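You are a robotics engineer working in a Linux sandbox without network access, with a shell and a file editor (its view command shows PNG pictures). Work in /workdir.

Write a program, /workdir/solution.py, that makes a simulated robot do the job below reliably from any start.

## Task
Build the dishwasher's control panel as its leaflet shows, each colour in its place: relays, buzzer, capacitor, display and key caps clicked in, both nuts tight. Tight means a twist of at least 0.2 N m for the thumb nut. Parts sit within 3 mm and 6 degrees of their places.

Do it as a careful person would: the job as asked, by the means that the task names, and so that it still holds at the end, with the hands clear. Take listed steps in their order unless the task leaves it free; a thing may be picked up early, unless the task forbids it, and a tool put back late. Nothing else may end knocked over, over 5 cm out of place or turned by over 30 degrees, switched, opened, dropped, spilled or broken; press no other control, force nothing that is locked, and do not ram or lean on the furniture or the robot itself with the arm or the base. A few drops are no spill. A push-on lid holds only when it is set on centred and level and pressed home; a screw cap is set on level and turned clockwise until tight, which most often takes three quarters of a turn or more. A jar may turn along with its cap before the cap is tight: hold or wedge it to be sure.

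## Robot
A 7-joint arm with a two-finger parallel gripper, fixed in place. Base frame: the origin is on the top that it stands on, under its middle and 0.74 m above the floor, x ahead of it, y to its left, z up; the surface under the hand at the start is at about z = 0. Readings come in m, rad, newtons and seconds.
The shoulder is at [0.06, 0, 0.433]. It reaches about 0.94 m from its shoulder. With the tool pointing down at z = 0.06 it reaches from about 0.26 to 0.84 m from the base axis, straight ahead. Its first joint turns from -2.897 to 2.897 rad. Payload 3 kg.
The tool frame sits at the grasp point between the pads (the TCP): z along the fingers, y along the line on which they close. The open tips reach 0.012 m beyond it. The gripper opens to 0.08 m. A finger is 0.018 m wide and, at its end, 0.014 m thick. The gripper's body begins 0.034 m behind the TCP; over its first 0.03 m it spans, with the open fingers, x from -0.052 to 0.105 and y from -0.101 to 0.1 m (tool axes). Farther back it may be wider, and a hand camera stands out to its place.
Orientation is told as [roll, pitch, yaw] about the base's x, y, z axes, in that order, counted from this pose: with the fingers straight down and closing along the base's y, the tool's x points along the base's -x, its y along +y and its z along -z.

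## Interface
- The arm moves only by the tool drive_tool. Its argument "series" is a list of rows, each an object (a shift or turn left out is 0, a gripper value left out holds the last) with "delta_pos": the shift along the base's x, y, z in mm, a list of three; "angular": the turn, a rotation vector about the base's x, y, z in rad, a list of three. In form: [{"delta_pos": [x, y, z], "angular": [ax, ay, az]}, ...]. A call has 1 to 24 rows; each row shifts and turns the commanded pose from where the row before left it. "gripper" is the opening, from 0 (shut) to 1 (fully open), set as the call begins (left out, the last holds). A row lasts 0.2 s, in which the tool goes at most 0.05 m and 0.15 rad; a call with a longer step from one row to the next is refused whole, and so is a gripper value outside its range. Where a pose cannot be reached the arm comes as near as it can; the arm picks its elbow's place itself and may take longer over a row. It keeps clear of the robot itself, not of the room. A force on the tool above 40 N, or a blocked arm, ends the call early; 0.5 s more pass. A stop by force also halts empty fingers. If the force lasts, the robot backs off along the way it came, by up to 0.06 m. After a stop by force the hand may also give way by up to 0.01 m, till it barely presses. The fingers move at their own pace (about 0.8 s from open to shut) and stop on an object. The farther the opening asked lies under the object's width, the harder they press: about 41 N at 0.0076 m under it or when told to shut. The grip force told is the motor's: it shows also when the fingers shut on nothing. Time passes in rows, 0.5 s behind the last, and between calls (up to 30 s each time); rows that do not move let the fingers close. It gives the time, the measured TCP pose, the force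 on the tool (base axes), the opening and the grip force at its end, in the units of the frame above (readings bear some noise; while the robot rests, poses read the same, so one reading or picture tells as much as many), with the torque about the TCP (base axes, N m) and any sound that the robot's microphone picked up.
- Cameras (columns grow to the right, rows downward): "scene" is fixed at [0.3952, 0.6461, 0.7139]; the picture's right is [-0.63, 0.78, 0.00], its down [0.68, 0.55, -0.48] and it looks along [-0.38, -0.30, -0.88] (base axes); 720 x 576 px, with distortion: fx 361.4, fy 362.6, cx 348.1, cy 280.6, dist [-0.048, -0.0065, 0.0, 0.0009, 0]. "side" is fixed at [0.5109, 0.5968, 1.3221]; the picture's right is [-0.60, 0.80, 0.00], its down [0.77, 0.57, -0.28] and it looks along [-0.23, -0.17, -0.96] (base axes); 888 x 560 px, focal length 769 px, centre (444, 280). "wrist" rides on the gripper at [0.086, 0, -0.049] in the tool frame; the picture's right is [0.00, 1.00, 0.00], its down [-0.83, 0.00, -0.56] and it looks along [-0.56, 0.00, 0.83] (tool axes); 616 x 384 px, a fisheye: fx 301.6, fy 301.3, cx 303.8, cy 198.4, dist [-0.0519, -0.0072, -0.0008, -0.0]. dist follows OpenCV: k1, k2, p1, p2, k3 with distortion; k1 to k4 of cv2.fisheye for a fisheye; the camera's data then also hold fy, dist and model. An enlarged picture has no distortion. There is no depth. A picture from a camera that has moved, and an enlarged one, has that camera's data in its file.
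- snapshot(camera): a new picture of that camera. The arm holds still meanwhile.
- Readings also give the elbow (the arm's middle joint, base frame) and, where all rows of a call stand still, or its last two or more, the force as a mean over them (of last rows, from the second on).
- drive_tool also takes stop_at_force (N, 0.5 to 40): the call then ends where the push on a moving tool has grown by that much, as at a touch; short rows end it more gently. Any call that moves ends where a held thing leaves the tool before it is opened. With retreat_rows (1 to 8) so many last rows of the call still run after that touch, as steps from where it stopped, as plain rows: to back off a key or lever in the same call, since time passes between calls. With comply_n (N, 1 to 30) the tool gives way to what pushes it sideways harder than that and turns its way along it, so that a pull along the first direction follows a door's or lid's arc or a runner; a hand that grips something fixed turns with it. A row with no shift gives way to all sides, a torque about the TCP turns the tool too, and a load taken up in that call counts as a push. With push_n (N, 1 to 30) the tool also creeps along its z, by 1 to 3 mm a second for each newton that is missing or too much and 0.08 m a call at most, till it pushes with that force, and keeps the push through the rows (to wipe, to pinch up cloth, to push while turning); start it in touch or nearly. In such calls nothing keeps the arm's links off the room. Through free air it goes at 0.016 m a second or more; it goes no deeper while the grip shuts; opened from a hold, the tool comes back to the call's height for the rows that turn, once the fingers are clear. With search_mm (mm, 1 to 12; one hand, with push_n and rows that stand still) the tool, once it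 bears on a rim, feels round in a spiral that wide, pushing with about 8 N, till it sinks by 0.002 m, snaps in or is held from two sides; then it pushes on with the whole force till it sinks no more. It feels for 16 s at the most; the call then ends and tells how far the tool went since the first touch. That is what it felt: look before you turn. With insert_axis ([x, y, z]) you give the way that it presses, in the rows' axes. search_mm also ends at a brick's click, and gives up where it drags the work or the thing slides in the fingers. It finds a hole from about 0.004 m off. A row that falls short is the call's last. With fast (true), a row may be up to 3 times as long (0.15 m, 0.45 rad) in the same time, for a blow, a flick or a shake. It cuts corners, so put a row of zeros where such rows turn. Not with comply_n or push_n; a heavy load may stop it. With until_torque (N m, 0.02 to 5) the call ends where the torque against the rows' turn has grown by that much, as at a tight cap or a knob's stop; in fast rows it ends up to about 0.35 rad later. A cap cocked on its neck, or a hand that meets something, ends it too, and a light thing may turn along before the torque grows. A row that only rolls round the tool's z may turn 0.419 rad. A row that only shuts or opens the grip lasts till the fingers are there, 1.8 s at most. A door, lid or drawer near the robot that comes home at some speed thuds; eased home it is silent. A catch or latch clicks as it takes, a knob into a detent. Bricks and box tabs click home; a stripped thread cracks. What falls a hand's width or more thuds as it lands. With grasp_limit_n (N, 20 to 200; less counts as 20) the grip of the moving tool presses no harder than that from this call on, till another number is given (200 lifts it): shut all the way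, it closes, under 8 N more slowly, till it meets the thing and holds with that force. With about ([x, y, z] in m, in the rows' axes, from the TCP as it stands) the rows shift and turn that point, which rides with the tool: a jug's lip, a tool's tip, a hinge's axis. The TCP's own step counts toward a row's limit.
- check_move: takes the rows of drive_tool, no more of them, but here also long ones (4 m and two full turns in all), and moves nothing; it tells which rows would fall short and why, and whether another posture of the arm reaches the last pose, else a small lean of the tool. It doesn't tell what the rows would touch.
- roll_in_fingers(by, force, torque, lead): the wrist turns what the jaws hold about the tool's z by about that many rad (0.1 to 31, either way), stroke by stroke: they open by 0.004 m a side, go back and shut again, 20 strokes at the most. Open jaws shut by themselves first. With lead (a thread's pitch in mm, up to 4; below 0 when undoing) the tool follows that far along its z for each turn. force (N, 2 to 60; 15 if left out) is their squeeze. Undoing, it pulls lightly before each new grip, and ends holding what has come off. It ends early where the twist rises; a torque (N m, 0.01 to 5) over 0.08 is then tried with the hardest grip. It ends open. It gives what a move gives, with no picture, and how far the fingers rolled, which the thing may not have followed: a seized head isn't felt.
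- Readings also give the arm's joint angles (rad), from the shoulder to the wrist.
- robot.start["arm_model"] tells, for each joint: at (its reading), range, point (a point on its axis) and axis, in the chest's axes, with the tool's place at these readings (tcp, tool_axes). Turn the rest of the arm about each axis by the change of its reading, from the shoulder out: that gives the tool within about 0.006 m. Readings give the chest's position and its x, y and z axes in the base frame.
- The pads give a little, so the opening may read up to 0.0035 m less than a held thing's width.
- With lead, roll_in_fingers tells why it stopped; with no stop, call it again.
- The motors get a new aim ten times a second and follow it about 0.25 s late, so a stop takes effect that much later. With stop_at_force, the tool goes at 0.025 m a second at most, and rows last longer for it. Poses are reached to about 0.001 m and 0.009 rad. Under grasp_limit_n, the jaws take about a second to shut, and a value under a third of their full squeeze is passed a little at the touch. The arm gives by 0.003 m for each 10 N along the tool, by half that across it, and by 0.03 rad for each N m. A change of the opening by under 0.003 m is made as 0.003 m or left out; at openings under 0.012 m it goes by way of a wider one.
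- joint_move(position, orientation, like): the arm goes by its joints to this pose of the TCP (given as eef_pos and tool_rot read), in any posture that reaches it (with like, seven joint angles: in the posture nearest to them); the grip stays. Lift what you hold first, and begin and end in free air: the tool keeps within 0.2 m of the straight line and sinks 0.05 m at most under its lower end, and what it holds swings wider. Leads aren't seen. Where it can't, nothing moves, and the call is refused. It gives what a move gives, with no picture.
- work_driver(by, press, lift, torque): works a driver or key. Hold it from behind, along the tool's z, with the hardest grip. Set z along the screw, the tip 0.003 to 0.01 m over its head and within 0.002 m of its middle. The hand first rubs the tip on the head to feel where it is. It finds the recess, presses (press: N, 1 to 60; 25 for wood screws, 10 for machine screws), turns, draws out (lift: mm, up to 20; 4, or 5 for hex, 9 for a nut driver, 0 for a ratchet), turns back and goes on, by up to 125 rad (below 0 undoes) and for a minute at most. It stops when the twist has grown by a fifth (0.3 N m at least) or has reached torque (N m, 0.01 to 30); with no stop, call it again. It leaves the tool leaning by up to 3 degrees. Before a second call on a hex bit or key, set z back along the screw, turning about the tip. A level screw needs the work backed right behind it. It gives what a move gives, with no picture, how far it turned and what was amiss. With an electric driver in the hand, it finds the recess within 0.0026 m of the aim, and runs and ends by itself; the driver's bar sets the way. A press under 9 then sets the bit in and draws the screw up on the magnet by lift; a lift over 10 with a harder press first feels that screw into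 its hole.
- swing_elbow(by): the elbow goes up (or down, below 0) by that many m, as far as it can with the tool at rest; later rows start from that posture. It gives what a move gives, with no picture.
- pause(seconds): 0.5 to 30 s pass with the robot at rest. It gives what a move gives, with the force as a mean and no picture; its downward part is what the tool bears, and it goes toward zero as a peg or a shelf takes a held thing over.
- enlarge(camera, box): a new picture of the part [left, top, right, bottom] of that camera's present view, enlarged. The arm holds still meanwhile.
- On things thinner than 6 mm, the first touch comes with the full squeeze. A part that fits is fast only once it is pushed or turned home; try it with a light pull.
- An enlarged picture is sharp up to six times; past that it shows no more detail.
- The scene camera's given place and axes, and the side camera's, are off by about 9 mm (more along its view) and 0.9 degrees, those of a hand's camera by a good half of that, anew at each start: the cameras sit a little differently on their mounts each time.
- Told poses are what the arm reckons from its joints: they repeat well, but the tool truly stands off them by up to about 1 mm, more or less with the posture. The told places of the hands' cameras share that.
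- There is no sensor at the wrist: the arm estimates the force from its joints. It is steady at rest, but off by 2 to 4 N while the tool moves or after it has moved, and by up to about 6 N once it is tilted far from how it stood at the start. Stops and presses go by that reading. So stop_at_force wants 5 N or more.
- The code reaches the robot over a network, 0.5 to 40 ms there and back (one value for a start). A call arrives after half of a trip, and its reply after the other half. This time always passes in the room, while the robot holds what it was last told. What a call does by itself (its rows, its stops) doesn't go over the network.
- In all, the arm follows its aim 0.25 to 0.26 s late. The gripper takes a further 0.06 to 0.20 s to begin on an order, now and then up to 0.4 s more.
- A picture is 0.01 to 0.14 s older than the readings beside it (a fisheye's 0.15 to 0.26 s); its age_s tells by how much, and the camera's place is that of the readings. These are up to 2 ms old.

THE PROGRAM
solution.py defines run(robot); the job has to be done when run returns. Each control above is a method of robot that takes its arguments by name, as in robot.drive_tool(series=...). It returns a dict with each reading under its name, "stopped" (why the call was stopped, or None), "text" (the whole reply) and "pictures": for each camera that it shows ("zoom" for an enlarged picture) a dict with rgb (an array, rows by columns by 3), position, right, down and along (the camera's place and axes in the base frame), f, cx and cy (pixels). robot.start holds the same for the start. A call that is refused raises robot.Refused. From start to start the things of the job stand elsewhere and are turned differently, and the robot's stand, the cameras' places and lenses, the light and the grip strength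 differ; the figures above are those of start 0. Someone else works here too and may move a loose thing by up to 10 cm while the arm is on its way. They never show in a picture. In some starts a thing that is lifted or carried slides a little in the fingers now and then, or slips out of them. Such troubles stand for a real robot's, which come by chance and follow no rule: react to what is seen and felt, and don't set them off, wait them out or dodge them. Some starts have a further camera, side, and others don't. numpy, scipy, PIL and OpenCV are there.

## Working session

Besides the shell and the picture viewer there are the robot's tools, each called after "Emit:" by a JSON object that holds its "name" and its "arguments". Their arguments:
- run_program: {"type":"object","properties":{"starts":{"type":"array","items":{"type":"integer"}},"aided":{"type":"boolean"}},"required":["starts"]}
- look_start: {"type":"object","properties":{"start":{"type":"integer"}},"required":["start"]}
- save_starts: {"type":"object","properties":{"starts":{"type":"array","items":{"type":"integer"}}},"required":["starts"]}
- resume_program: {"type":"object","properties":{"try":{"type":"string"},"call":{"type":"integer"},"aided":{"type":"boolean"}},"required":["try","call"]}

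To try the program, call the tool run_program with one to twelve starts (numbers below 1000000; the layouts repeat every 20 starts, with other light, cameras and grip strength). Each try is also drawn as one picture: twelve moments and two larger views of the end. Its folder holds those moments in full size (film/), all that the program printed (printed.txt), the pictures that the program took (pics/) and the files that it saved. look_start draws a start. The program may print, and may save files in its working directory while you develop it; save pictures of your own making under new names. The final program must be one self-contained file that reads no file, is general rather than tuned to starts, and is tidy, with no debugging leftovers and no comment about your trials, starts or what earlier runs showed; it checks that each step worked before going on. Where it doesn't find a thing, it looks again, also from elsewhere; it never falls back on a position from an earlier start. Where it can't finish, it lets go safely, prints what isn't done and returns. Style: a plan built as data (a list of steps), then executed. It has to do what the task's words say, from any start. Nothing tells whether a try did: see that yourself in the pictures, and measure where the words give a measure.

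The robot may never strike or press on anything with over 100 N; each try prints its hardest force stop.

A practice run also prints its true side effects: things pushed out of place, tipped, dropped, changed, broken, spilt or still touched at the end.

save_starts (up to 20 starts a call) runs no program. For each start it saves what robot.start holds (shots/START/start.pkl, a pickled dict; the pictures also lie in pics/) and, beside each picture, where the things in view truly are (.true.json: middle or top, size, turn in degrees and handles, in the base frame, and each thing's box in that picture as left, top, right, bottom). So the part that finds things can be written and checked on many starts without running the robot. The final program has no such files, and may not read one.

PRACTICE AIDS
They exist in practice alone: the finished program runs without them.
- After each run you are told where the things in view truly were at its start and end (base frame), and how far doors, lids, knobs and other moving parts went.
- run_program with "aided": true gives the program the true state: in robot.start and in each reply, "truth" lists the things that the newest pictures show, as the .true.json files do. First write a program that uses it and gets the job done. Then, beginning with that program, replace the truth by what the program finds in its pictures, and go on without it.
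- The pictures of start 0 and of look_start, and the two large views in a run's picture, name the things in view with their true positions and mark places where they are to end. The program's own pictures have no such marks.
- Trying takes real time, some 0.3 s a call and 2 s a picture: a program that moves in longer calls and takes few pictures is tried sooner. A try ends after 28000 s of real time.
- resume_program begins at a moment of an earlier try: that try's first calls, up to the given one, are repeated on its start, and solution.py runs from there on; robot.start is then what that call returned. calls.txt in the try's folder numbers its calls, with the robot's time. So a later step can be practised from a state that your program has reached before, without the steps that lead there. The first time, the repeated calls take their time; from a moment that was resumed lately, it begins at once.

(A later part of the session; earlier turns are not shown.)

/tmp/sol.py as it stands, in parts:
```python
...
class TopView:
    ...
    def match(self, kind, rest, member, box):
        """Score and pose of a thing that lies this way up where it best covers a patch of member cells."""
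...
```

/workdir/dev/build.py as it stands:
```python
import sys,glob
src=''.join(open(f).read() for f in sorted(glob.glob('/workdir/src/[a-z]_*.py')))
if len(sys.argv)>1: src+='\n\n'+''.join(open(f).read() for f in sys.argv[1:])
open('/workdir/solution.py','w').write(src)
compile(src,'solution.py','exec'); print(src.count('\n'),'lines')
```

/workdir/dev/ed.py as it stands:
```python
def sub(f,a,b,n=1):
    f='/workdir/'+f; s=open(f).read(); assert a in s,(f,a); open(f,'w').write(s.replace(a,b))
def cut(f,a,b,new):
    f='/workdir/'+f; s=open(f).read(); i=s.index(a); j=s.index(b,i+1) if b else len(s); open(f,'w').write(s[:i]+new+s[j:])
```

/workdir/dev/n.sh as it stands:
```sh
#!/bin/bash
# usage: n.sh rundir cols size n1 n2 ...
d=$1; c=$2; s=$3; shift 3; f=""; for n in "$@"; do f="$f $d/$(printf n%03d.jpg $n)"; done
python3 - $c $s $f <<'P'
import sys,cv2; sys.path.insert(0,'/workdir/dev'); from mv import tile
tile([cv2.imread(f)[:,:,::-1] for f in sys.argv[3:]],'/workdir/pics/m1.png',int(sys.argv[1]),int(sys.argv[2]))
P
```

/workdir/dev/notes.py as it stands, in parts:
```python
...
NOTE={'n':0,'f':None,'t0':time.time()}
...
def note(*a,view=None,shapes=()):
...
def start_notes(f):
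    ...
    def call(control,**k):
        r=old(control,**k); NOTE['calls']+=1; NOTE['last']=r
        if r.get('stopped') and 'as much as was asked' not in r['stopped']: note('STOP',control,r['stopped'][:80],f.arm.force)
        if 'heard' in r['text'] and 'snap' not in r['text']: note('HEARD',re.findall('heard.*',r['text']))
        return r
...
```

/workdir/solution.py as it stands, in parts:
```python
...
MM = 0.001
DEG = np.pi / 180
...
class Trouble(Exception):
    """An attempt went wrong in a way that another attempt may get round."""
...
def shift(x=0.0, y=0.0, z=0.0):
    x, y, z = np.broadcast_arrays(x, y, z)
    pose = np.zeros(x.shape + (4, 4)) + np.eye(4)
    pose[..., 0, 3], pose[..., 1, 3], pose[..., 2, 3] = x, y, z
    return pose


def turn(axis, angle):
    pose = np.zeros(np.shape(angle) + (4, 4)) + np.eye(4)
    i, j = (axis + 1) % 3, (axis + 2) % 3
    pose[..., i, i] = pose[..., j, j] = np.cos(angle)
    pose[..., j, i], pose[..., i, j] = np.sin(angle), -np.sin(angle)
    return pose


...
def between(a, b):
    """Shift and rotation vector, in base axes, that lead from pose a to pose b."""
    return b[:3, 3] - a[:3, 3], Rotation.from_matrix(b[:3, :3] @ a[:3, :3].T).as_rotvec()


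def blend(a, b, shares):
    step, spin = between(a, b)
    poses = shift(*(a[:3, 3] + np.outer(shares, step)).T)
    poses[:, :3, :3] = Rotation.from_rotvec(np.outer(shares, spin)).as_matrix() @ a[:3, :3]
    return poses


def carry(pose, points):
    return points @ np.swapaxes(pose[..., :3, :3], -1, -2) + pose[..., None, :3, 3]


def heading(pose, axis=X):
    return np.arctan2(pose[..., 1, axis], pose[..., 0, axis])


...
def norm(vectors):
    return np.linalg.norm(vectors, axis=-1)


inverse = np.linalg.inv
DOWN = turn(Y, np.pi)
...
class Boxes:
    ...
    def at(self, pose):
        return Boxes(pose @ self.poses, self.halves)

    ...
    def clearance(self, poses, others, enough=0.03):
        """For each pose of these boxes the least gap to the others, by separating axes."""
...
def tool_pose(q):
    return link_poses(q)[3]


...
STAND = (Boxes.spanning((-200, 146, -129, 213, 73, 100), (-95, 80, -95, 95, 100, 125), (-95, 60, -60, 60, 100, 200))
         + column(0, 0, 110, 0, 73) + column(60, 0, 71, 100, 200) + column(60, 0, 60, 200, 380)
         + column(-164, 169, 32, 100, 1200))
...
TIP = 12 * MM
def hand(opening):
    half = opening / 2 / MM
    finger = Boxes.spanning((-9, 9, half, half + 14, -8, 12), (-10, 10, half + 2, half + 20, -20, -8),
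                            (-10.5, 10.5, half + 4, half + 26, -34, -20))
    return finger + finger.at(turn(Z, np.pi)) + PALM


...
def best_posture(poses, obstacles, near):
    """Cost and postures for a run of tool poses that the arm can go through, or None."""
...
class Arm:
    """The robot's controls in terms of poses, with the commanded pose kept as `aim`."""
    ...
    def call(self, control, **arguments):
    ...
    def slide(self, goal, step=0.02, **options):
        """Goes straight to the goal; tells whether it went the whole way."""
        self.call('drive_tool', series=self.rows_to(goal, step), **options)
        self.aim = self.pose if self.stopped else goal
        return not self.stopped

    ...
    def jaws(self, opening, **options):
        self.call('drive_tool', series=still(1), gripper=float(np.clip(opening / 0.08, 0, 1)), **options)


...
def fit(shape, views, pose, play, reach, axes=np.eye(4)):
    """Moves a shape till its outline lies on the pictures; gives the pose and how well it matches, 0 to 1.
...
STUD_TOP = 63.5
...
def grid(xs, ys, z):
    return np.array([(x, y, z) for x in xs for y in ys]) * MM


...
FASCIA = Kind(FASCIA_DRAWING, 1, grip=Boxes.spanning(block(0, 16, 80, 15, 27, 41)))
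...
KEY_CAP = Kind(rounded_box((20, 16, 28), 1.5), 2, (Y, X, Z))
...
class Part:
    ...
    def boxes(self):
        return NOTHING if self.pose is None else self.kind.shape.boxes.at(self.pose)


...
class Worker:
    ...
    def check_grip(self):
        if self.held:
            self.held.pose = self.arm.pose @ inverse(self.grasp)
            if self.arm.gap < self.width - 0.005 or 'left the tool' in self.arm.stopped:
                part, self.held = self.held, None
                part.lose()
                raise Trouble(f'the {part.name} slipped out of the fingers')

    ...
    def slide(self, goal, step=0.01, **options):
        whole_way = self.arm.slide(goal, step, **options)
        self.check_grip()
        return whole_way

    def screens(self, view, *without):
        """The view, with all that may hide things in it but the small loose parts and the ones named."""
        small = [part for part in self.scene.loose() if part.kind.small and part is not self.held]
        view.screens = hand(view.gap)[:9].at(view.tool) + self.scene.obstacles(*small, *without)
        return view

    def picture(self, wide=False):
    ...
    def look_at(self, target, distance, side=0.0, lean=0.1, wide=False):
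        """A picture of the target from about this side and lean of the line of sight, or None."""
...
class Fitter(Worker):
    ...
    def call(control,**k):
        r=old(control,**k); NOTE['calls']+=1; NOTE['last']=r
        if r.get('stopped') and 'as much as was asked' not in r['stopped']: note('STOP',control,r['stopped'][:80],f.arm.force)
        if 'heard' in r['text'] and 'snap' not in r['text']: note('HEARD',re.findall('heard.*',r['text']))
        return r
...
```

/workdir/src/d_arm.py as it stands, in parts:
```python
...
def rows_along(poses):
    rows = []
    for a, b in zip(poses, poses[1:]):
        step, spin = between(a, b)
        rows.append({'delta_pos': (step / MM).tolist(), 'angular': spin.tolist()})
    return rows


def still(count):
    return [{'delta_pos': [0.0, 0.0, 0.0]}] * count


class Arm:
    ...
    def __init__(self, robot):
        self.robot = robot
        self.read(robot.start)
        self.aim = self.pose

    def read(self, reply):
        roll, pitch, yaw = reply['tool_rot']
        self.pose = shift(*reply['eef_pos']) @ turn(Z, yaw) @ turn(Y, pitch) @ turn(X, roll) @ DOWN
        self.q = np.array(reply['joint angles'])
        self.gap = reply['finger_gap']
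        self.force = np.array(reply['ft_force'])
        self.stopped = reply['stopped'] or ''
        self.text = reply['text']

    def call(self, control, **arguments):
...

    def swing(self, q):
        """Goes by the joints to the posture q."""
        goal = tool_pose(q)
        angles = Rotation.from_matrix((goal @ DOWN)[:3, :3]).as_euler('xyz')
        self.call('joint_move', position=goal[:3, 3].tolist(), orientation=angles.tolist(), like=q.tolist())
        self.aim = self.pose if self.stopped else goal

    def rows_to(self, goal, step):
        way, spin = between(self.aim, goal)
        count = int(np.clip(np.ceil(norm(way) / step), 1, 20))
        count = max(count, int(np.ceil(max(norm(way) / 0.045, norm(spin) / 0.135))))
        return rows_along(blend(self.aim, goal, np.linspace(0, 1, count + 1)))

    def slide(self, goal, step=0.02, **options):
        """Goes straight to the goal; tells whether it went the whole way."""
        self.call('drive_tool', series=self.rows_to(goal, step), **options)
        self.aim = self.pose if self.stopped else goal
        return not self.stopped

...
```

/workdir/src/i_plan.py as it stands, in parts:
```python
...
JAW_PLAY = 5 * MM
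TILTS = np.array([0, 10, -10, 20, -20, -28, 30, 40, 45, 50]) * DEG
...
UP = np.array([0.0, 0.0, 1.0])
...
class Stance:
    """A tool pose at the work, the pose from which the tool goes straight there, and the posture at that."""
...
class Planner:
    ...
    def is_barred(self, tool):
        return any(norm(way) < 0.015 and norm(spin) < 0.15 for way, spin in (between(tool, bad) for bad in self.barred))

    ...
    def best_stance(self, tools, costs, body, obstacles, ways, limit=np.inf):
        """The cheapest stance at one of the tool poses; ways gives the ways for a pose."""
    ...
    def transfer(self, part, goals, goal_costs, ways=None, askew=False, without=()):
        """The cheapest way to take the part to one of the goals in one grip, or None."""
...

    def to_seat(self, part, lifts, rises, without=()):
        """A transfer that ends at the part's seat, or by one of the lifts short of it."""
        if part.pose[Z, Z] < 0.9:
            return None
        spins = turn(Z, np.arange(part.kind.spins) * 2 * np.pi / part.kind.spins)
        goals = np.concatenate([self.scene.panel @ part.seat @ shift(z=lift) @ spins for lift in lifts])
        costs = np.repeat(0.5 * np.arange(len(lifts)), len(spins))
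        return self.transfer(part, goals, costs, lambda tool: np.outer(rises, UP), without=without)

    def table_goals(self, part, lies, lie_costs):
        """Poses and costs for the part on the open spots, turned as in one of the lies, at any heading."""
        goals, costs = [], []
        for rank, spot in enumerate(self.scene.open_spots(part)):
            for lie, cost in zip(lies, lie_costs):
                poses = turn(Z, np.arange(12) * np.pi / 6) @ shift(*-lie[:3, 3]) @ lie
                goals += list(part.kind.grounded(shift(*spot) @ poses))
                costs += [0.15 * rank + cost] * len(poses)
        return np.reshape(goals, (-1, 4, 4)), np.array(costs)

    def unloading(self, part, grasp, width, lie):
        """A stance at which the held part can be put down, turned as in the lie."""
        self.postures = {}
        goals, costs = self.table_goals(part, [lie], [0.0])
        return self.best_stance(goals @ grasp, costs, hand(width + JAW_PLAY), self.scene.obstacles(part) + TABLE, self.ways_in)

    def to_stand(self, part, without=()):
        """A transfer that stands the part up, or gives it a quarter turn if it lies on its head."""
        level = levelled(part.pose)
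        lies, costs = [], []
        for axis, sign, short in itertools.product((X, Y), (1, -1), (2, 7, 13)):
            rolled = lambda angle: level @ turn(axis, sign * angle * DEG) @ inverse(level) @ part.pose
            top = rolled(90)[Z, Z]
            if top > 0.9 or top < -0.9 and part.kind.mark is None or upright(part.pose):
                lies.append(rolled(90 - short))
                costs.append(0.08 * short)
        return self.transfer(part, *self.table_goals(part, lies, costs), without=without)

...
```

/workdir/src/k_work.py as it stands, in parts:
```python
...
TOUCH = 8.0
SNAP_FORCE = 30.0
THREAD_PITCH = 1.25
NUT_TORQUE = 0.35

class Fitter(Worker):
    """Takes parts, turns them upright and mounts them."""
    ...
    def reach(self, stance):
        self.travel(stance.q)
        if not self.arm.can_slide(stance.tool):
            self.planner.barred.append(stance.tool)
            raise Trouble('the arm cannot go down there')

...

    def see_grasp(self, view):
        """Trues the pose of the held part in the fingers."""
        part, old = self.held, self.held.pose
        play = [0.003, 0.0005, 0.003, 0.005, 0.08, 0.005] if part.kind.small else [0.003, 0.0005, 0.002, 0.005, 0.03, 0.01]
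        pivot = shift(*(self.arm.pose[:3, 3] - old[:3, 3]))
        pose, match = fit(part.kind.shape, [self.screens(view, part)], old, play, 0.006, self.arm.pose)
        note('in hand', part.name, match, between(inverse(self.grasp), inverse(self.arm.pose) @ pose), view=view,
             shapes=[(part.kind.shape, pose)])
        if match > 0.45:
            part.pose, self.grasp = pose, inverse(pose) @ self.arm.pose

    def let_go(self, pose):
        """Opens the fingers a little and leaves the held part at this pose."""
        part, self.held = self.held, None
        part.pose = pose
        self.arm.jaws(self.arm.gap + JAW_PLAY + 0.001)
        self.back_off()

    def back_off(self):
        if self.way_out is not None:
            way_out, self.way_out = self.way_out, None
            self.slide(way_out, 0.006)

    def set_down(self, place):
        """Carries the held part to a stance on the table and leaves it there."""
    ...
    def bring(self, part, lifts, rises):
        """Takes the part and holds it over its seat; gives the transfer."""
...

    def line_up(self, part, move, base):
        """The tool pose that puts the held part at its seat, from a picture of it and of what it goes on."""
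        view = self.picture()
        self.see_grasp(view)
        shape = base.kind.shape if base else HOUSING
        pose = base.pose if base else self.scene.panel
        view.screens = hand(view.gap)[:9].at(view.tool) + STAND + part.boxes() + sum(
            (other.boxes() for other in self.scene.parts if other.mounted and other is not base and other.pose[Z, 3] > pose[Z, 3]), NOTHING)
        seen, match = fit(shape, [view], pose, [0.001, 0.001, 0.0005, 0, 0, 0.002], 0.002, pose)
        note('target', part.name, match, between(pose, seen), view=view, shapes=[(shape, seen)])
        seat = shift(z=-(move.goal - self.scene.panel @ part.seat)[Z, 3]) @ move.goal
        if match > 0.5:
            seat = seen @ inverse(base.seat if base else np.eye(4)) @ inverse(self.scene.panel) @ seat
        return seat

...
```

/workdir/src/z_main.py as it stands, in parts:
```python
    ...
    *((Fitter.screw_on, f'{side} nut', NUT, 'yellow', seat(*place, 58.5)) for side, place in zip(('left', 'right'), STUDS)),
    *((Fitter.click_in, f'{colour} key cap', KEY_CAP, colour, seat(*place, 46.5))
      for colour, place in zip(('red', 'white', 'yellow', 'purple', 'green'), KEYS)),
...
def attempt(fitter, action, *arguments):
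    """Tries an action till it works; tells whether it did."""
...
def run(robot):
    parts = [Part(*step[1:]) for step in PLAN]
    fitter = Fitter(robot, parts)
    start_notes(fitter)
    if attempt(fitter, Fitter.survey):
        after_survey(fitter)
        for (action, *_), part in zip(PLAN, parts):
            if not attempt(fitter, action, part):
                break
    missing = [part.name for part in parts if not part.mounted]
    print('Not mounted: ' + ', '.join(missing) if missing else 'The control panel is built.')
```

View /workdir/runs/017_start6/film.png

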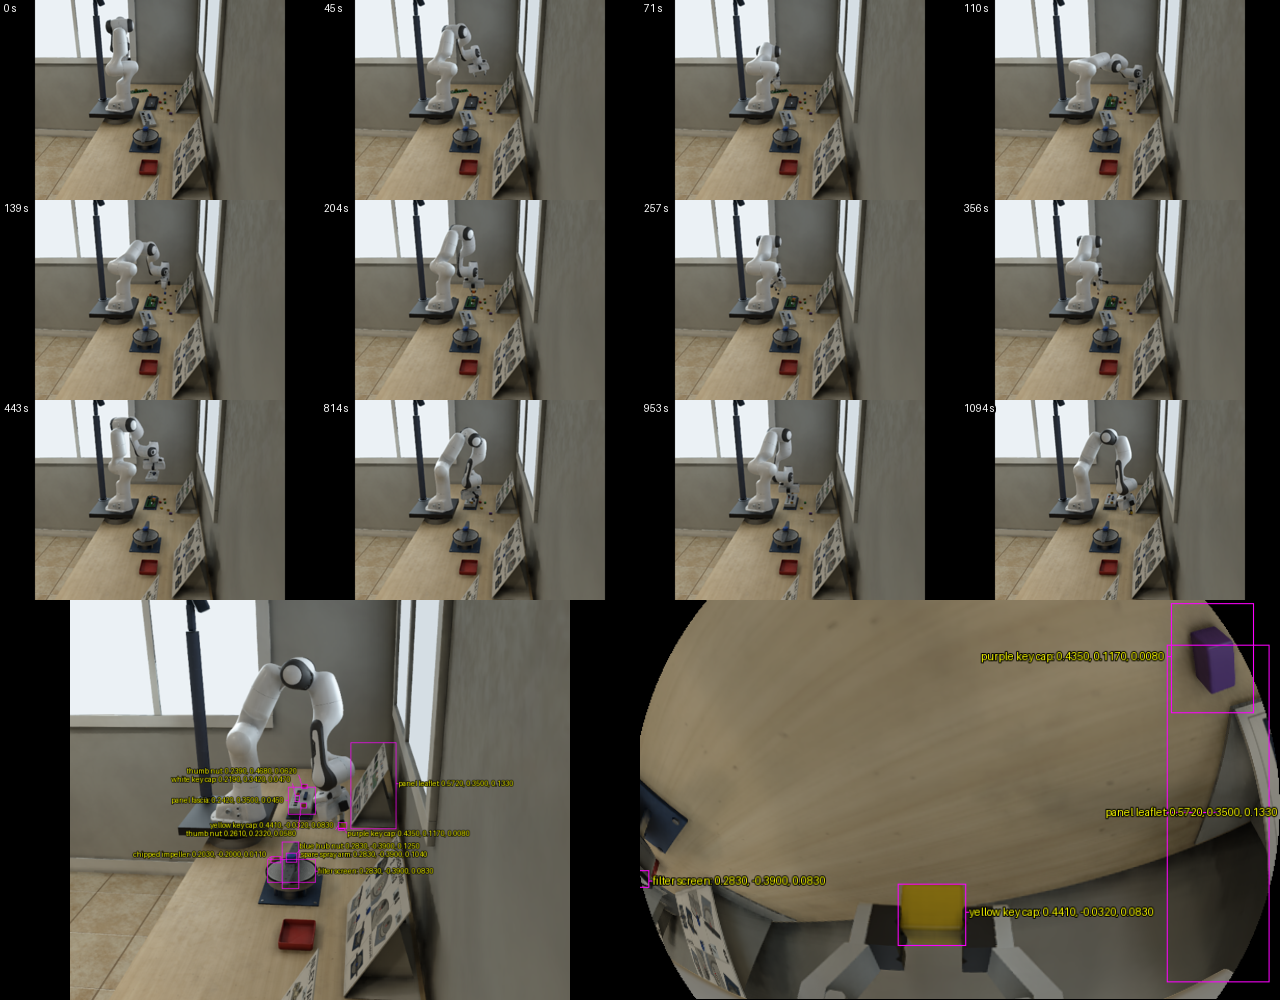

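```bash
cd /workdir && cut -c1-250 runs/017_start6/log.txt | grep -v ' sight ' | tail -n +151; sed -n '146,152p;306,313p;424,431p;505,540p' runs/017_start6/calls.txt | cut -c1-330; ls runs/017_start6 | grep -v '^n0'
```

```text
c495 #69 refit yellow key cap 0.8037 [-0.5  1.1  0.3]mm [-0.  -0.   0.2]deg
c499  grip yellow key cap 0.0191 0.02 [-0.5  0.1  0.2]mm [ 0.1 -0.2 -0. ]deg
c500  PRINT Trouble: joint_move was refused: it found no way there; nothing moved. 773s
c500  PRINT Trouble: joint_move was refused: it found no way there; nothing moved. 774s
c500  PRINT Trouble: joint_move was refused: it found no way there; nothing moved. 774s
c501  PRINT Trouble: joint_move was refused: it found no way there; nothing moved. 776s
c506 #70 in hand yellow key cap 0.9717 [ 1.2 -0.7 -0.9]mm [-0. -0. -0.]deg
c507  set down yellow key cap  [-0.  -0.2  0.1]mm [ 0.1  0.1 -0.1]deg 0
c514 #71 refit yellow key cap 0.9599 [ 1.5 -1.2 -0.5]mm [ 0.   0.  -0.4]deg
c518  grip yellow key cap 0.0191 0.02 [ 0.1 -0.2  0.6]mm [-0.1  0.2 -0.2]deg
c520  PRINT Trouble: joint_move was refused: it found no way there; nothing moved. 800s
c520  PRINT Not mounted: yellow key cap, purple key cap, green key cap 800s
146 236.8 s drive_tool
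147 238.9 s drive_tool
148 241.3 s joint_move
149 243.1 s joint_move
150 243.1 s check_move
151 244.1 s pause
152 244.1 s enlarge
306 480.0 s drive_tool
307 489.6 s drive_tool
308 548.9 s roll_in_fingers
309 607.7 s roll_in_fingers
310 609.8 s roll_in_fingers
311 611.3 s drive_tool
312 612.3 s pause
313 612.3 s enlarge
424 945.5 s joint_move
425 945.5 s check_move
426 949.2 s drive_tool
427 952.7 s drive_tool
428 953.6 s drive_tool
429 954.6 s pause
430 954.6 s enlarge
431 956.3 s drive_tool
505 1073.1 s pause
506 1073.1 s enlarge
507 1077.7 s drive_tool
508 1079.1 s drive_tool
509 1081.0 s drive_tool
510 1082.8 s drive_tool
511 1083.6 s joint_move
512 1083.7 s check_move
513 1084.7 s pause
514 1084.7 s enlarge
515 1086.3 s drive_tool
516 1087.0 s drive_tool
517 1090.0 s drive_tool
518 1090.9 s drive_tool
519 1093.0 s drive_tool
520 1094.0 s joint_move
calls.txt
film
film.png
log.txt
pics
printed.txt
solution.py
```

```bash
cd /workdir && grep '^c420  feel' runs/017_start6/log.txt | cut -c250-; dev/n.sh runs/017_start6 4 400 42 43 47 49 50 52 56 58 59 60 65 68
```

```text
: 1, the hardest at 53 N | stopped in row 3: it sank and bears again, or is held from two sides; the commanded pose is now the measured one
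```

View /workdir/pics/m1.png

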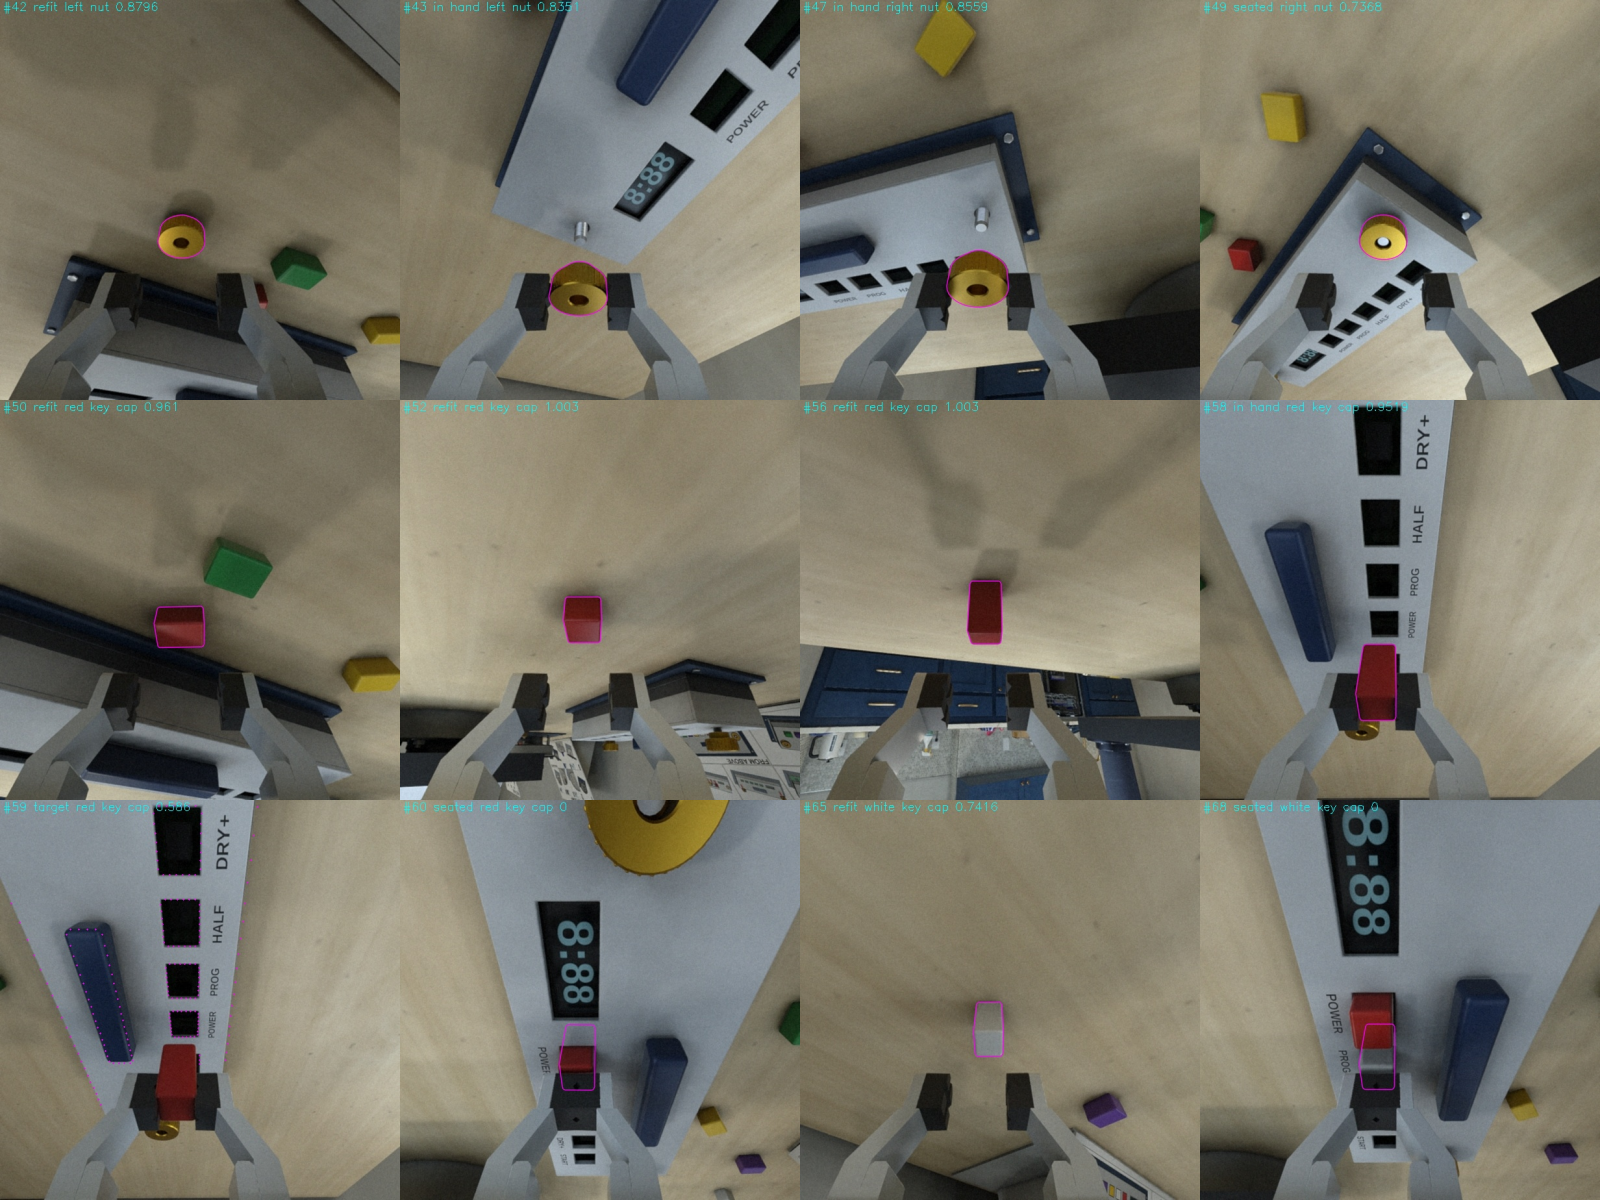

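```bash
cd /workdir && python3 dev/build.py && cat >> solution.py <<'E'

import re
def short(r): return ' | '.join(l for l in r['text'].split('\n') if re.match('(ft_force|heard|stopped|eef_pos|mean)',l))[:330]
def run(robot):
    arm=Arm(robot); home=arm.pose
    def tr():
        r=arm.call('snapshot',camera='wrist')
        print([ {k:v for k,v in t.items() if k!='box'} for t in r['truth'] if 'red key' in t['name']])
    tr()
    arm.slide(shift(z=-0.026)@home,0.003,stop_at_force=8); print(short({'text':arm.text}))
    for k in range(2):
        arm.call('drive_tool',series=[{'delta_pos':[0,0,-0.7]}]*24,stop_at_force=28); print(short({'text':arm.text}))
        if arm.stopped: break
    arm.aim=arm.pose
    arm.slide(home,0.006); print(short({'text':arm.text}))
    arm.jaws(0.04); tr()
E
```

```text
1755 lines
```

Emit:
{"name": "resume_program", "arguments": {"try": "runs/017_start6", "call": 425, "aided": true}}

```text
start 6: the program ran to its end; ended at 941 s after 6 calls; force stops 0; side effects: none; picture: runs/018_start6/film.png
truly, at the start (base frame, m): circuit board middle [0.046, 0.674, 0.012], turned 23.0 degrees; panel fascia middle [0.247, -0.007, 0.021], turned -74.0 degrees; black relay middle [0.495, 0.604, 0.011], turned 3.0 degrees; blue relay middle [0.36, 0.617, 0.011], turned -7.0 degrees; orange relay middle [0.213, 0.559, 0.011], turned 166.0 degrees; display module middle [0.068, 0.435, 0.012], turned 134.0 degrees; round buzzer middle [0.471, 0.695, 0.008], turned -62.0 degrees; brown capacitor middle [0.419, 0.557, 0.007], turned 174.0 degrees; red key cap middle [0.327, 0.369, 0.008], turned 29.0 degrees; white key cap middle [0.449, -0.023, 0.008], turned 45.0 degrees; yellow key cap middle [0.349, 0.228, 0.008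], turned 32.0 degrees; purple key cap middle [0.435, 0.117, 0.008], turned 96.0 degrees; green key cap middle [0.374, 0.362, 0.008], turned 6.0 degrees; thumb nut middle [0.411, 0.184, 0.008], turned -168.0 degrees; thumb nut middle [0.363, 0.445, 0.008], turned -124.0 degrees
truly, at the end (base frame, m): circuit board middle [0.243, 0.349, 0.03], turned -90.0 degrees; panel fascia middle [0.243, 0.351, 0.045], turned -90.0 degrees; display module middle [0.22, 0.421, 0.033], turned -90.0 degrees; red key cap middle [0.221, 0.375, 0.057], turned -90.0 degrees; white key cap middle [0.449, -0.023, 0.008], turned 45.0 degrees; yellow key cap middle [0.349, 0.228, 0.008], turned 32.0 degrees; purple key cap middle [0.435, 0.117, 0.008], turned 96.0 degrees; green key cap middle [0.374, 0.362, 0.008], turned 6.0 degrees; thumb nut middle [0.261, 0.232, 0.058], turned -30.0 degrees; thumb nut middle [0.239, 0.468, 0.061], turned -159.0 degrees; panel leaflet middle [0.572, 0.35, 0.133], turned -90.0 degrees
[{'name': 'red key cap', 'centre': [0.221, 0.375, 0.057], 'size': [0.02, 0.016, 0.028], 'yaw': -90.0, 'tilt': 118, 'foot_top_z': [0.041, 0.072]}]
eef_pos: [0.2195, 0.3701, 0.0823] | ft_force: [1.7, -1.1, -0.5] | stopped in row 9: the force on the tool changed by as much as was asked; the commanded pose now lies on the row's line, as far along as the tool got
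eef_pos: [0.2201, 0.3722, 0.0831] | ft_force: [-0.5, 1.9, 3.5] | stopped in row 14: the force on the tool changed by as much as was asked; the commanded pose now lies on the row's line, as far along as the tool got
eef_pos: [0.2195, 0.3681, 0.1008] | ft_force: [1.0, -0.4, -1.1]
[{'name': 'red key cap', 'centre': [0.221, 0.375, 0.057], 'size': [0.02, 0.016, 0.028], 'yaw': -90.0, 'tilt': 118, 'foot_top_z': [0.041, 0.072]}]
```

```bash
cd /workdir && cat dev/t8.py; cat dev/truth.py
```

```text
exec(open('/workdir/solution.py').read()+open('/workdir/dev/data.py').read())
import types
HH={0:(.242,.4,-90),2:(.242,.25,-90),4:(.242,.35,-90),5:(.242,.2,-90),6:(.242,.35,-90),9:(.242,.3,-90),10:(.242,-.3,-90),7:(.242,-.2,-90),12:(.242,-.2,-90),15:(.242,.09,-90),16:(.242,.4,-90),19:(.142,.35,-90),17:(.101,-.242,-135),14:(.243,-.1,-135)}
for k in (1,3,8,11,13,18): HH[k]=(.171,-.171,-135)
def S(x,y,z): return shift(x*MM,y*MM,z*MM)
ORDER=[('circuit board',S(0,0,18)),('black relay',S(-94,21,33.5)),('blue relay',S(-64,21,33.5)),('orange relay',S(-34,21,33.5)),('round buzzer',S(46,21,31)),('brown capacitor',S(83,21,33.5)),('display module',S(-72,-22,35)),('panel fascia',S(0,0,24)),('thumb nut',S(-118,-4,58.5)),('thumb nut',S(118,18,58.5))]+[(c+' key cap',S(-22+30*k,-22,46.5)) for k,c in enumerate('red white yellow purple green'.split())]
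def tilt(T): return round(np.degrees(np.arctan2(T[Z,X],-T[Z,Z])))
for i in map(int,sys.argv[1:]):
    T=truth(i); parts=[]
    for n,s in ORDER:
        t=[t for t in T if t['name']==n]; p=Part(n,kind_of(n),colour_of(n),s); parts.append(p)
        if t:
            T.remove(t[0]); p.pose=true_pose(t[0])
            if 'capac' in n: p.pose=p.kind.grounded(shift(*p.pose[:3,3])@turn(Z,np.pi/2)@shift(*-p.pose[:3,3])@p.pose)
    sc=Scene(parts); h=HH[i]; sc.panel=shift(*h[:2])@turn(Z,h[2]*DEG); sc.leaflet=sc.panel@LEAFLET_PLACE
    arm=types.SimpleNamespace(q=np.array([np.arctan2(h[1],h[0]-.06),0,0,2.3,0,.8,.0])); pl=Planner(sc,arm); out=[]; t0=time.time()
    for p in parts:
        lifts=(0,.004,.008,.012) if p.kind is KEY_CAP else (0,) if p.kind.small else (0,.003)
        rises=(.035,.022) if p.kind.small else (.055,)
        log=''; t1=time.time()
        for _ in range(4):
            if p.pose is None: log='?'; break
            m=pl.to_seat(p,lifts,rises)
            if m: log+=f'({tilt(m.pick.tool)},w{m.width*1000:.0f},h{(m.goal[Z,3]-p.seat[Z,3])*1000:.0f},{m.pick.cost:.1f},{m.place.cost:.1f})'; arm.q=m.place.q; break
            m=None if p.pose[Z,Z]>.9 else pl.to_stand(p)
            if m: log+=f'U{tilt(m.pick.tool)}'; g=levelled(m.goal); p.pose=p.kind.grounded(shift(*g[:3,3])@turn(Z,heading(m.goal))); continue
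            m=pl.aside(p) if p.kind.small else None
            if m and 'A' not in log: log+='A'; p.pose=m.goal; continue
            old=p.pose
            for st,op,stroke in pl.rakes(p):
                p.pose=shift(*stroke)@old
                if pl.to_seat(p,lifts,rises,[o for o in sc.loose() if o.kind.small]): log+=f'R{tilt(st.tool)}/{norm(stroke)*1000:.0f}'; break
            else: log+='FAIL'; break
        p.pose=sc.panel@p.seat; p.mounted=True; out.append(p.name[:3]+log+(f'[{time.time()-t1:.0f}s]' if time.time()-t1>6 else ''))
    print(i,' '.join(out),'%.0fs'%(time.time()-t0),flush=True)
import json
def truth(i):
    t={}
    for c in ['scene','side','wrist']:
        for th in json.load(open(f'/workdir/shots/{i}/pics/000_{c}.true.json'))['things']:
            t[(th['name'],tuple(th['centre']))]=th
    return list(t.values())
```

```bash
cd /workdir && PYTHONPATH=dev python3 - <<'E'
from ed import *
# ---- arm
sub('src/d_arm.py','''        self.robot = robot
''','''        self.robot = robot
        self.snapped = False
''')
sub('src/d_arm.py','''        self.text = reply['text']
''','''        self.snapped |= 'snap' in str(reply.get('heard'))
''')
cut('src/d_arm.py','    def swing','    def rows_to','''    def swing(self, q):
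        """Goes by the joints to the posture q; where that is refused, the tool follows the same path."""
        goal = tool_pose(q)
        angles = Rotation.from_matrix((goal @ DOWN)[:3, :3]).as_euler('xyz')
        try:
            self.call('joint_move', position=goal[:3, 3].tolist(), orientation=angles.tolist(), like=q.tolist())
        except Blocked as refusal:
            note('REFUSED', str(refusal)[-40:], np.round(self.q, 3).tolist(), np.round(q, 3).tolist())
            poses = tool_pose(np.linspace(self.q, q, 5))
            rows = sum((rows_between(a, b, 0.03) for a, b in zip([self.aim, *poses[1:]], poses[1:])), [])
            for first in range(0, len(rows), 24):
                self.call('drive_tool', series=rows[first:first + 24])
                if self.stopped:
                    break
            note('followed', np.round(self.q - q, 2).tolist(), between(goal, self.pose))
        self.aim = self.pose if self.stopped else goal

''')
cut('src/d_arm.py','    def rows_to','    def slide','')
sub('src/d_arm.py','self.rows_to(goal, step)','rows_between(self.aim, goal, step)')
sub('src/d_arm.py','''def still(count)''','''def rows_between(start, goal, step, spin_step=0.135):
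    way, spin = between(start, goal)
    count = int(np.ceil(max(np.clip(norm(way) / step, 1, 24), norm(way) / 0.045, norm(spin) / spin_step)))
    return rows_along(blend(start, goal, np.linspace(0, 1, count + 1)))


def still(count)''')
sub('src/d_arm.py','''    def slide(self, goal, step=0.02, **options):''','''    def slide(self, goal, step=0.02, spin_step=0.135, **options):''')
sub('src/d_arm.py','rows_between(self.aim, goal, step)','rows_between(self.aim, goal, step, spin_step)')
# ---- planner
cut('src/i_plan.py','    def to_seat','    def table_goals','''    def to_seat(self, part, lifts, rises, without=()):
        """A transfer that ends over the part's seat, by one of the lifts short of it."""
        if part.pose[Z, Z] < 0.9:
            return None
        spins = turn(Z, np.arange(part.kind.spins) * 2 * np.pi / part.kind.spins)
        seat = self.side_step(part) @ self.scene.panel @ part.seat
        goals = np.concatenate([seat @ shift(z=lift) @ spins for lift in lifts])
        costs = np.repeat(0.5 * np.arange(len(lifts)), len(spins))
        return self.transfer(part, goals, costs, lambda tool: np.outer(rises, UP), without=without)

    def side_step(self, part):
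        """The least shift from over its seat at which a large part passes the edge of the robot's stand."""
        if part.kind.small:
            return np.eye(4)
        steps = shift(*(grid(np.arange(-8, 9, 4), np.arange(-8, 9, 4), 0) @ self.scene.panel[:3, :3].T).T)
        gaps = part.kind.shape.boxes.clearance(steps @ self.scene.panel @ shift(z=0.072), STAND, 0.005)
        return steps[np.argmax(gaps - 0.1 * norm(steps[:, :3, 3]))]

    def turning(self, part, centre):
        """The stance that begins the longest free clockwise stroke about an upright, and the stroke's angle."""
        body, obstacles = hand(2 * part.kind.shape.boxes.halves[0, X] + 0.008), self.scene.obstacles(part)
        tools = shift(*centre) @ turn(Z, -np.arange(72) * 10 * DEG) @ DOWN
        free = body.clearance(tools, obstacles, 0.005) > 2 * MM
        for count in (16, 12, 9, 7, 5, 3):
            stances = []
            for k in range(0, 36, 1 + count // 6):
                hover = shift(z=0.025) @ tools[k]
                if free[k:k + count + 1].all() and not self.is_barred(tools[k]):
                    found = best_posture([hover, *tools[[k, k + count // 2, k + count]]], obstacles, self.arm.q)
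                    if found:
                        stances.append(Stance(found[0], tools[k], hover, found[1][0]))
            if stances:
                return min(stances, key=lambda stance: stance.cost), count * 10 * DEG
        raise Trouble(f'there is no room to turn the {part.name}')

''')
# ---- work
cut('src/k_work.py','    def see_grasp','    def let_go','''    def see_grasp(self, view):
        """Trues the pose of the held part in the fingers; tells whether it was seen there."""
        part, best = self.held, (0.45, None)
        self.screens(view, part)
        swing = 0.15 if part.kind.small else 0.06
        for doubt, along, down, spin in ((0, 0.1, 0.2, 0.001), (0.08, 0.1, 4, swing), (0.15, 4, 5, swing)):
            play = [along * MM, 0.5 * MM, down * MM, 0.003, spin, 0.003]
            pose, match = fit(part.kind.shape, [view], part.pose, play, 0.002 + 1.5 * down * MM, self.arm.pose)
            note('  grasp', doubt, match, between(inverse(self.grasp), inverse(self.arm.pose) @ pose))
            if match - doubt > best[0]:
                best = (match - doubt, pose)
        note('in hand', part.name, best[0], view=view, shapes=[(part.kind.shape, part.pose if best[1] is None else best[1])])
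        if best[1] is not None:
            part.pose, self.grasp = best[1], inverse(best[1]) @ self.arm.pose
        return best[1] is not None

''')
cut('src/k_work.py','    def line_up',None,'''    def line_up(self, part, move):
        """The held part's pose at its seat, from a picture of it and of what it goes on."""
        view = self.picture()
        if not self.see_grasp(view):
            raise Trouble(f'the {part.name} has shifted in the fingers')
        goal = inverse(self.scene.panel @ part.seat) @ move.goal
        seat = part.seat @ turn(Z, heading(goal))
        if not part.kind.small:
            return self.scene.panel @ seat
        base = [other for other in self.scene.parts if other.mounted and not other.kind.small][-1]
        above = [other.boxes() for other in self.scene.parts if other.mounted and other.seat[Z, 3] > base.seat[Z, 3]]
        view.screens = sum(above, hand(view.gap)[:9].at(view.tool) + STAND + part.boxes())
        pose, match = fit(base.kind.shape, [view], base.pose, [0.001, 0.001, 0.0005, 0, 0, 0.002], 0.002, base.pose)
        note('target', part.name, match, between(base.pose, pose), view=view, shapes=[(base.kind.shape, pose)])
        return (pose if match > 0.45 else base.pose) @ inverse(base.seat) @ seat

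    def hover_at(self, pose):
        """Brings the held part to this pose, which is then the way out."""
        self.slide(pose @ self.grasp)
        self.way_out = self.arm.aim

    def feel_in(self, force, search):
        """Pushes the held part down and feels round for its seat."""
        self.arm.call('drive_tool', series=still(3), push_n=force, search_mm=search, insert_axis=[0, 0, -1])
        self.arm.aim = self.arm.pose
        note('feel', self.arm.stopped[18:60], self.arm.force)
        self.check_grip()

    def lower(self, seat, lift, entry):
        """Lowers the held part till it is by the lift short of its seat, or at least past the entry's height."""
        part = self.held
        for search in (3, 5, None):
            self.slide(shift(z=lift - 0.001) @ shift(*part.pose[:2, 3] - seat[:2, 3]) @ seat @ self.grasp, 0.002,
                       stop_at_force=TOUCH)
            note('lower', part.name, lift, self.arm.stopped[:20], between(seat, part.pose), self.arm.force)
            if part.pose[Z, 3] - seat[Z, 3] < entry:
                return
            if search:
                self.feel_in(10, search)
        raise Trouble(f'the {part.name} does not go into its place')

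    def inspect(self, part, play):
        """The pose at which a picture shows a part near its seat, or None."""
        view = self.screens(self.picture(), part)
        pose, match = fit(part.kind.shape, [view], part.pose, play, 0.005, self.scene.panel)
        note('seated', part.name, match, between(self.scene.panel @ part.seat, pose), view=view, shapes=[(part.kind.shape, pose)])
        return pose if match > 0.45 else None

    def lower_onto_studs(self, part):
        entry = STUD_TOP * MM - part.seat[Z, 3] - (0.024 if part.kind is FASCIA else 0)
        rise = STUD_TOP * MM - part.seat[Z, 3] + 0.01
        move = self.bring(part, (0, 0.003), (rise,))
        seat = self.line_up(part, move)
        lift, side_step = (move.goal - seat)[Z, 3], self.planner.side_step(part)
        self.hover_at(shift(z=lift + rise) @ side_step @ seat)
        for step in (side_step, np.eye(4)):
            if not self.slide(shift(z=entry + 0.0025) @ step @ seat @ self.grasp, 0.002, stop_at_force=TOUCH):
                raise Trouble(f'the {part.name} met something over the studs')
        note('low', between(seat, part.pose))
        self.lower(seat, lift, lift + 0.004)
        self.let_go(seat)
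        pose = self.inspect(part, [0.001, 0.001, 0.003, 0.01, 0.01, 0.005])
        if pose is None or abs(carry(pose, part.kind.points) - carry(seat, part.kind.points)).max() > 0.0035:
            raise Trouble(f'the {part.name} does not lie flat in its place')
        part.pose = shift(*(pose - seat)[:2, 3] / 2) @ seat

    def click_in(self, part):
        is_cap = part.kind is KEY_CAP
        move = self.bring(part, (0.008, 0.004, 0) if is_cap else (0,), (0.028, 0.022))
        seat = self.line_up(part, move)
        lift = (move.goal - self.scene.panel @ part.seat)[Z, 3]
        self.hover_at(shift(z=lift + (move.place.hover - move.place.tool)[Z, 3]) @ seat)
        self.arm.snapped = False
        self.lower(seat, lift, 0.013 if is_cap else 0.0055)
        if not is_cap and not self.arm.snapped:
            self.feel_in(SNAP_FORCE, 3)
            note('down', between(seat, part.pose))
        self.let_go(seat)
        if not self.arm.snapped:
            self.press(part)
        note('clicked', part.name, self.arm.snapped, truth_of(self, part))

    def press(self, part):
        """Presses a part home with the shut fingers' tips."""
        top = carry(part.pose, part.kind.points)[:, Z].max()
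        yaws, tilts = (v.ravel() for v in np.meshgrid(np.arange(12) * np.pi / 6, TILTS[:7]))
        edges = shift(9 * MM * np.sign(tilts), 0, -TIP)
        tools = shift(*part.pose[:2, 3], top) @ turn(Z, heading(self.scene.panel) + yaws) @ turn(Y, tilts) @ DOWN @ edges
        self.planner.postures = {}
        stance = self.planner.best_stance(tools, 3 * abs(tilts) + abs(np.sin(yaws)), hand(0), self.scene.obstacles(part),
                                          lambda tool: np.outer((0.03, 0.022), UP))
        if stance is None:
            raise Trouble(f'the {part.name} cannot be pressed')
        self.arm.jaws(0)
        self.reach(stance)
        self.way_out = stance.hover
        self.slide(shift(z=0.006) @ stance.tool, 0.003, stop_at_force=TOUCH)
        self.slide(shift(z=-0.012) @ stance.tool, 0.0007, stop_at_force=SNAP_FORCE)
        note('press', self.arm.stopped[:60], between(stance.tool, self.arm.pose), self.arm.force)
        self.back_off()

    def twist(self, start, angle, squeeze, torque, spin_step):
        """One clockwise stroke on the nut between the fingers; tells whether the twist rose to the torque."""
        opening = self.arm.gap
        self.arm.jaws(0, grasp_limit_n=squeeze)
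        if not 0.022 < self.arm.gap < 0.029:
            raise Trouble('the nut is not between the fingers')
        end = shift(z=-0.0015) @ start @ turn(Z, angle)
        tight = not self.arm.slide(end, spin_step=spin_step, until_torque=torque)
        note('twist', tight and self.arm.stopped[:70], between(start, self.arm.pose), self.arm.gap, self.arm.force, str(NOTE['last']['wrist_torque']))
        self.arm.jaws(NUT_OPENING, grasp_limit_n=200)
        self.arm.slide(start)
        return tight

    def screw_on(self, part):
        move = self.bring(part, (0.006,), (0.028, 0.02))
        seat = self.line_up(part, move)
        self.hover_at(shift(z=0.024) @ seat)
        self.lower(seat, 0.002, 0.0095)
        self.let_go(seat)
        stance, angle = self.planner.turning(part, seat[:3, 3] + 0.0105 * UP)
        self.arm.jaws(NUT_OPENING)
        self.reach(stance)
        self.way_out = stance.hover
        self.slide(stance.tool, 0.002, stop_at_force=TOUCH)
        for _ in range(int(70 / angle)):
            if self.twist(stance.tool, angle, 20, 0.2, 0.135) and self.twist(stance.tool, 0.5, 200, NUT_TORQUE, 0.025):
                break
        self.back_off()
        self.inspect(part, [0.0005, 0.0005, 0.004, 0, 0, 0])
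        note('nut', truth_of(self, part))

    def recover(self):
        """Gets the hand free, and puts down what it holds."""
        if self.way_out is not None and not self.held:
            self.arm.jaws(self.arm.gap + JAW_PLAY, grasp_limit_n=200)
        self.back_off()
        if self.held:
            place = self.planner.unloading(self.held, self.grasp, self.width, self.lie)
            if place is None:
                raise Trouble(f'there is no spot for the {self.held.name}')
            self.set_down(place)

    def withdraw(self):
        """Takes the hand well up and away from the work."""
        if self.scene.panel is not None:
            self.look_at(self.scene.panel[:3, 3], 0.3)
''')
sub('src/k_work.py','''THREAD_PITCH = 1.25
NUT_TORQUE = 0.35''','''NUT_OPENING = 0.034
NUT_TORQUE = 0.4''')
sub('src/k_work.py','SNAP_FORCE = 30.0','SNAP_FORCE = 30.0')
sub('src/z_main.py','''            if not attempt(fitter, action, part):
                break
''','''            part.mounted = attempt(fitter, action, part)
            if not part.mounted:
                break
    attempt(fitter, Fitter.withdraw)
''')
sub('src/z_main.py','seat(*place, 46.5)','seat(*place, 47.3)')
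sub('dev/notes.py',"""        if 'heard' in r['text'] and 'snap' not in r['text']: note('HEARD',re.findall('heard.*',r['text']))""","""        if 'heard' in r['text']: note('HEARD',control,r.get('heard'))""")
sub('dev/notes.py',"""'as much as was asked' not in r['stopped']:""","""'as much as was asked' not in r['stopped'] and 'it sank' not in r['stopped']:""")
open('/workdir/dev/notes.py','a').write('''def truth_of(f,part):
    if 'truth' not in f.arm.robot.start: return ''
    r=f.arm.call('snapshot',camera='wrist')
    return str([(t['name'],t['centre'],t['yaw'],t.get('tilt')) for t in r['truth'] if norm(np.array(t['centre'][:2])-part.pose[:2,3])<.02 and 'board' not in t['name'] and 'fascia' not in t['name']])
''')
E
grep -n "arm.text\|'fall short'" src/*.py; python3 dev/build.py dev/notes.py; python3 -m pyflakes solution.py 2>/dev/null | head
```

```text
src/d_arm.py:75:        return 'fall short' not in self.call('check_move', series=rows)['text']
1863 lines
```

```bash
cd /workdir && PYTHONPATH=dev python3 - <<'E'
from ed import *
sub('src/d_arm.py',"""'snap' in str(reply.get('heard'))""","""any(line.startswith('heard') and 'snap' in line for line in reply['text'].splitlines())""")
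cut('src/k_work.py','        part = self.held\n        for search in','            note(\'lower\'','''        part, goal = self.held, shift(z=lift - 0.001) @ seat
        for search in (3, 5, None):
            self.slide(goal @ self.grasp, 0.002, stop_at_force=TOUCH)
''')
sub('src/k_work.py','''                self.feel_in(10, search)
''','''                self.feel_in(10, search)
                goal = shift(z=(goal - part.pose)[Z, 3]) @ part.pose
''')
E
python3 dev/build.py dev/notes.py
cat > dev/l.sh <<'E'
#!/bin/bash
# usage: l.sh rundir [pattern-to-keep] ; compact log
grep -E "${2:-.}" $1/log.txt | sed -E 's/ +/ /g; s/\[ /[/g; s/ \]/]/g; s/-0\. /0 /g; s/-0\.\]/0]/g; s/0\. /0 /g; s/0\.\]/0]/g' | cut -c1-${3:-170}
E
chmod +x dev/l.sh
```

```text
1863 lines
```

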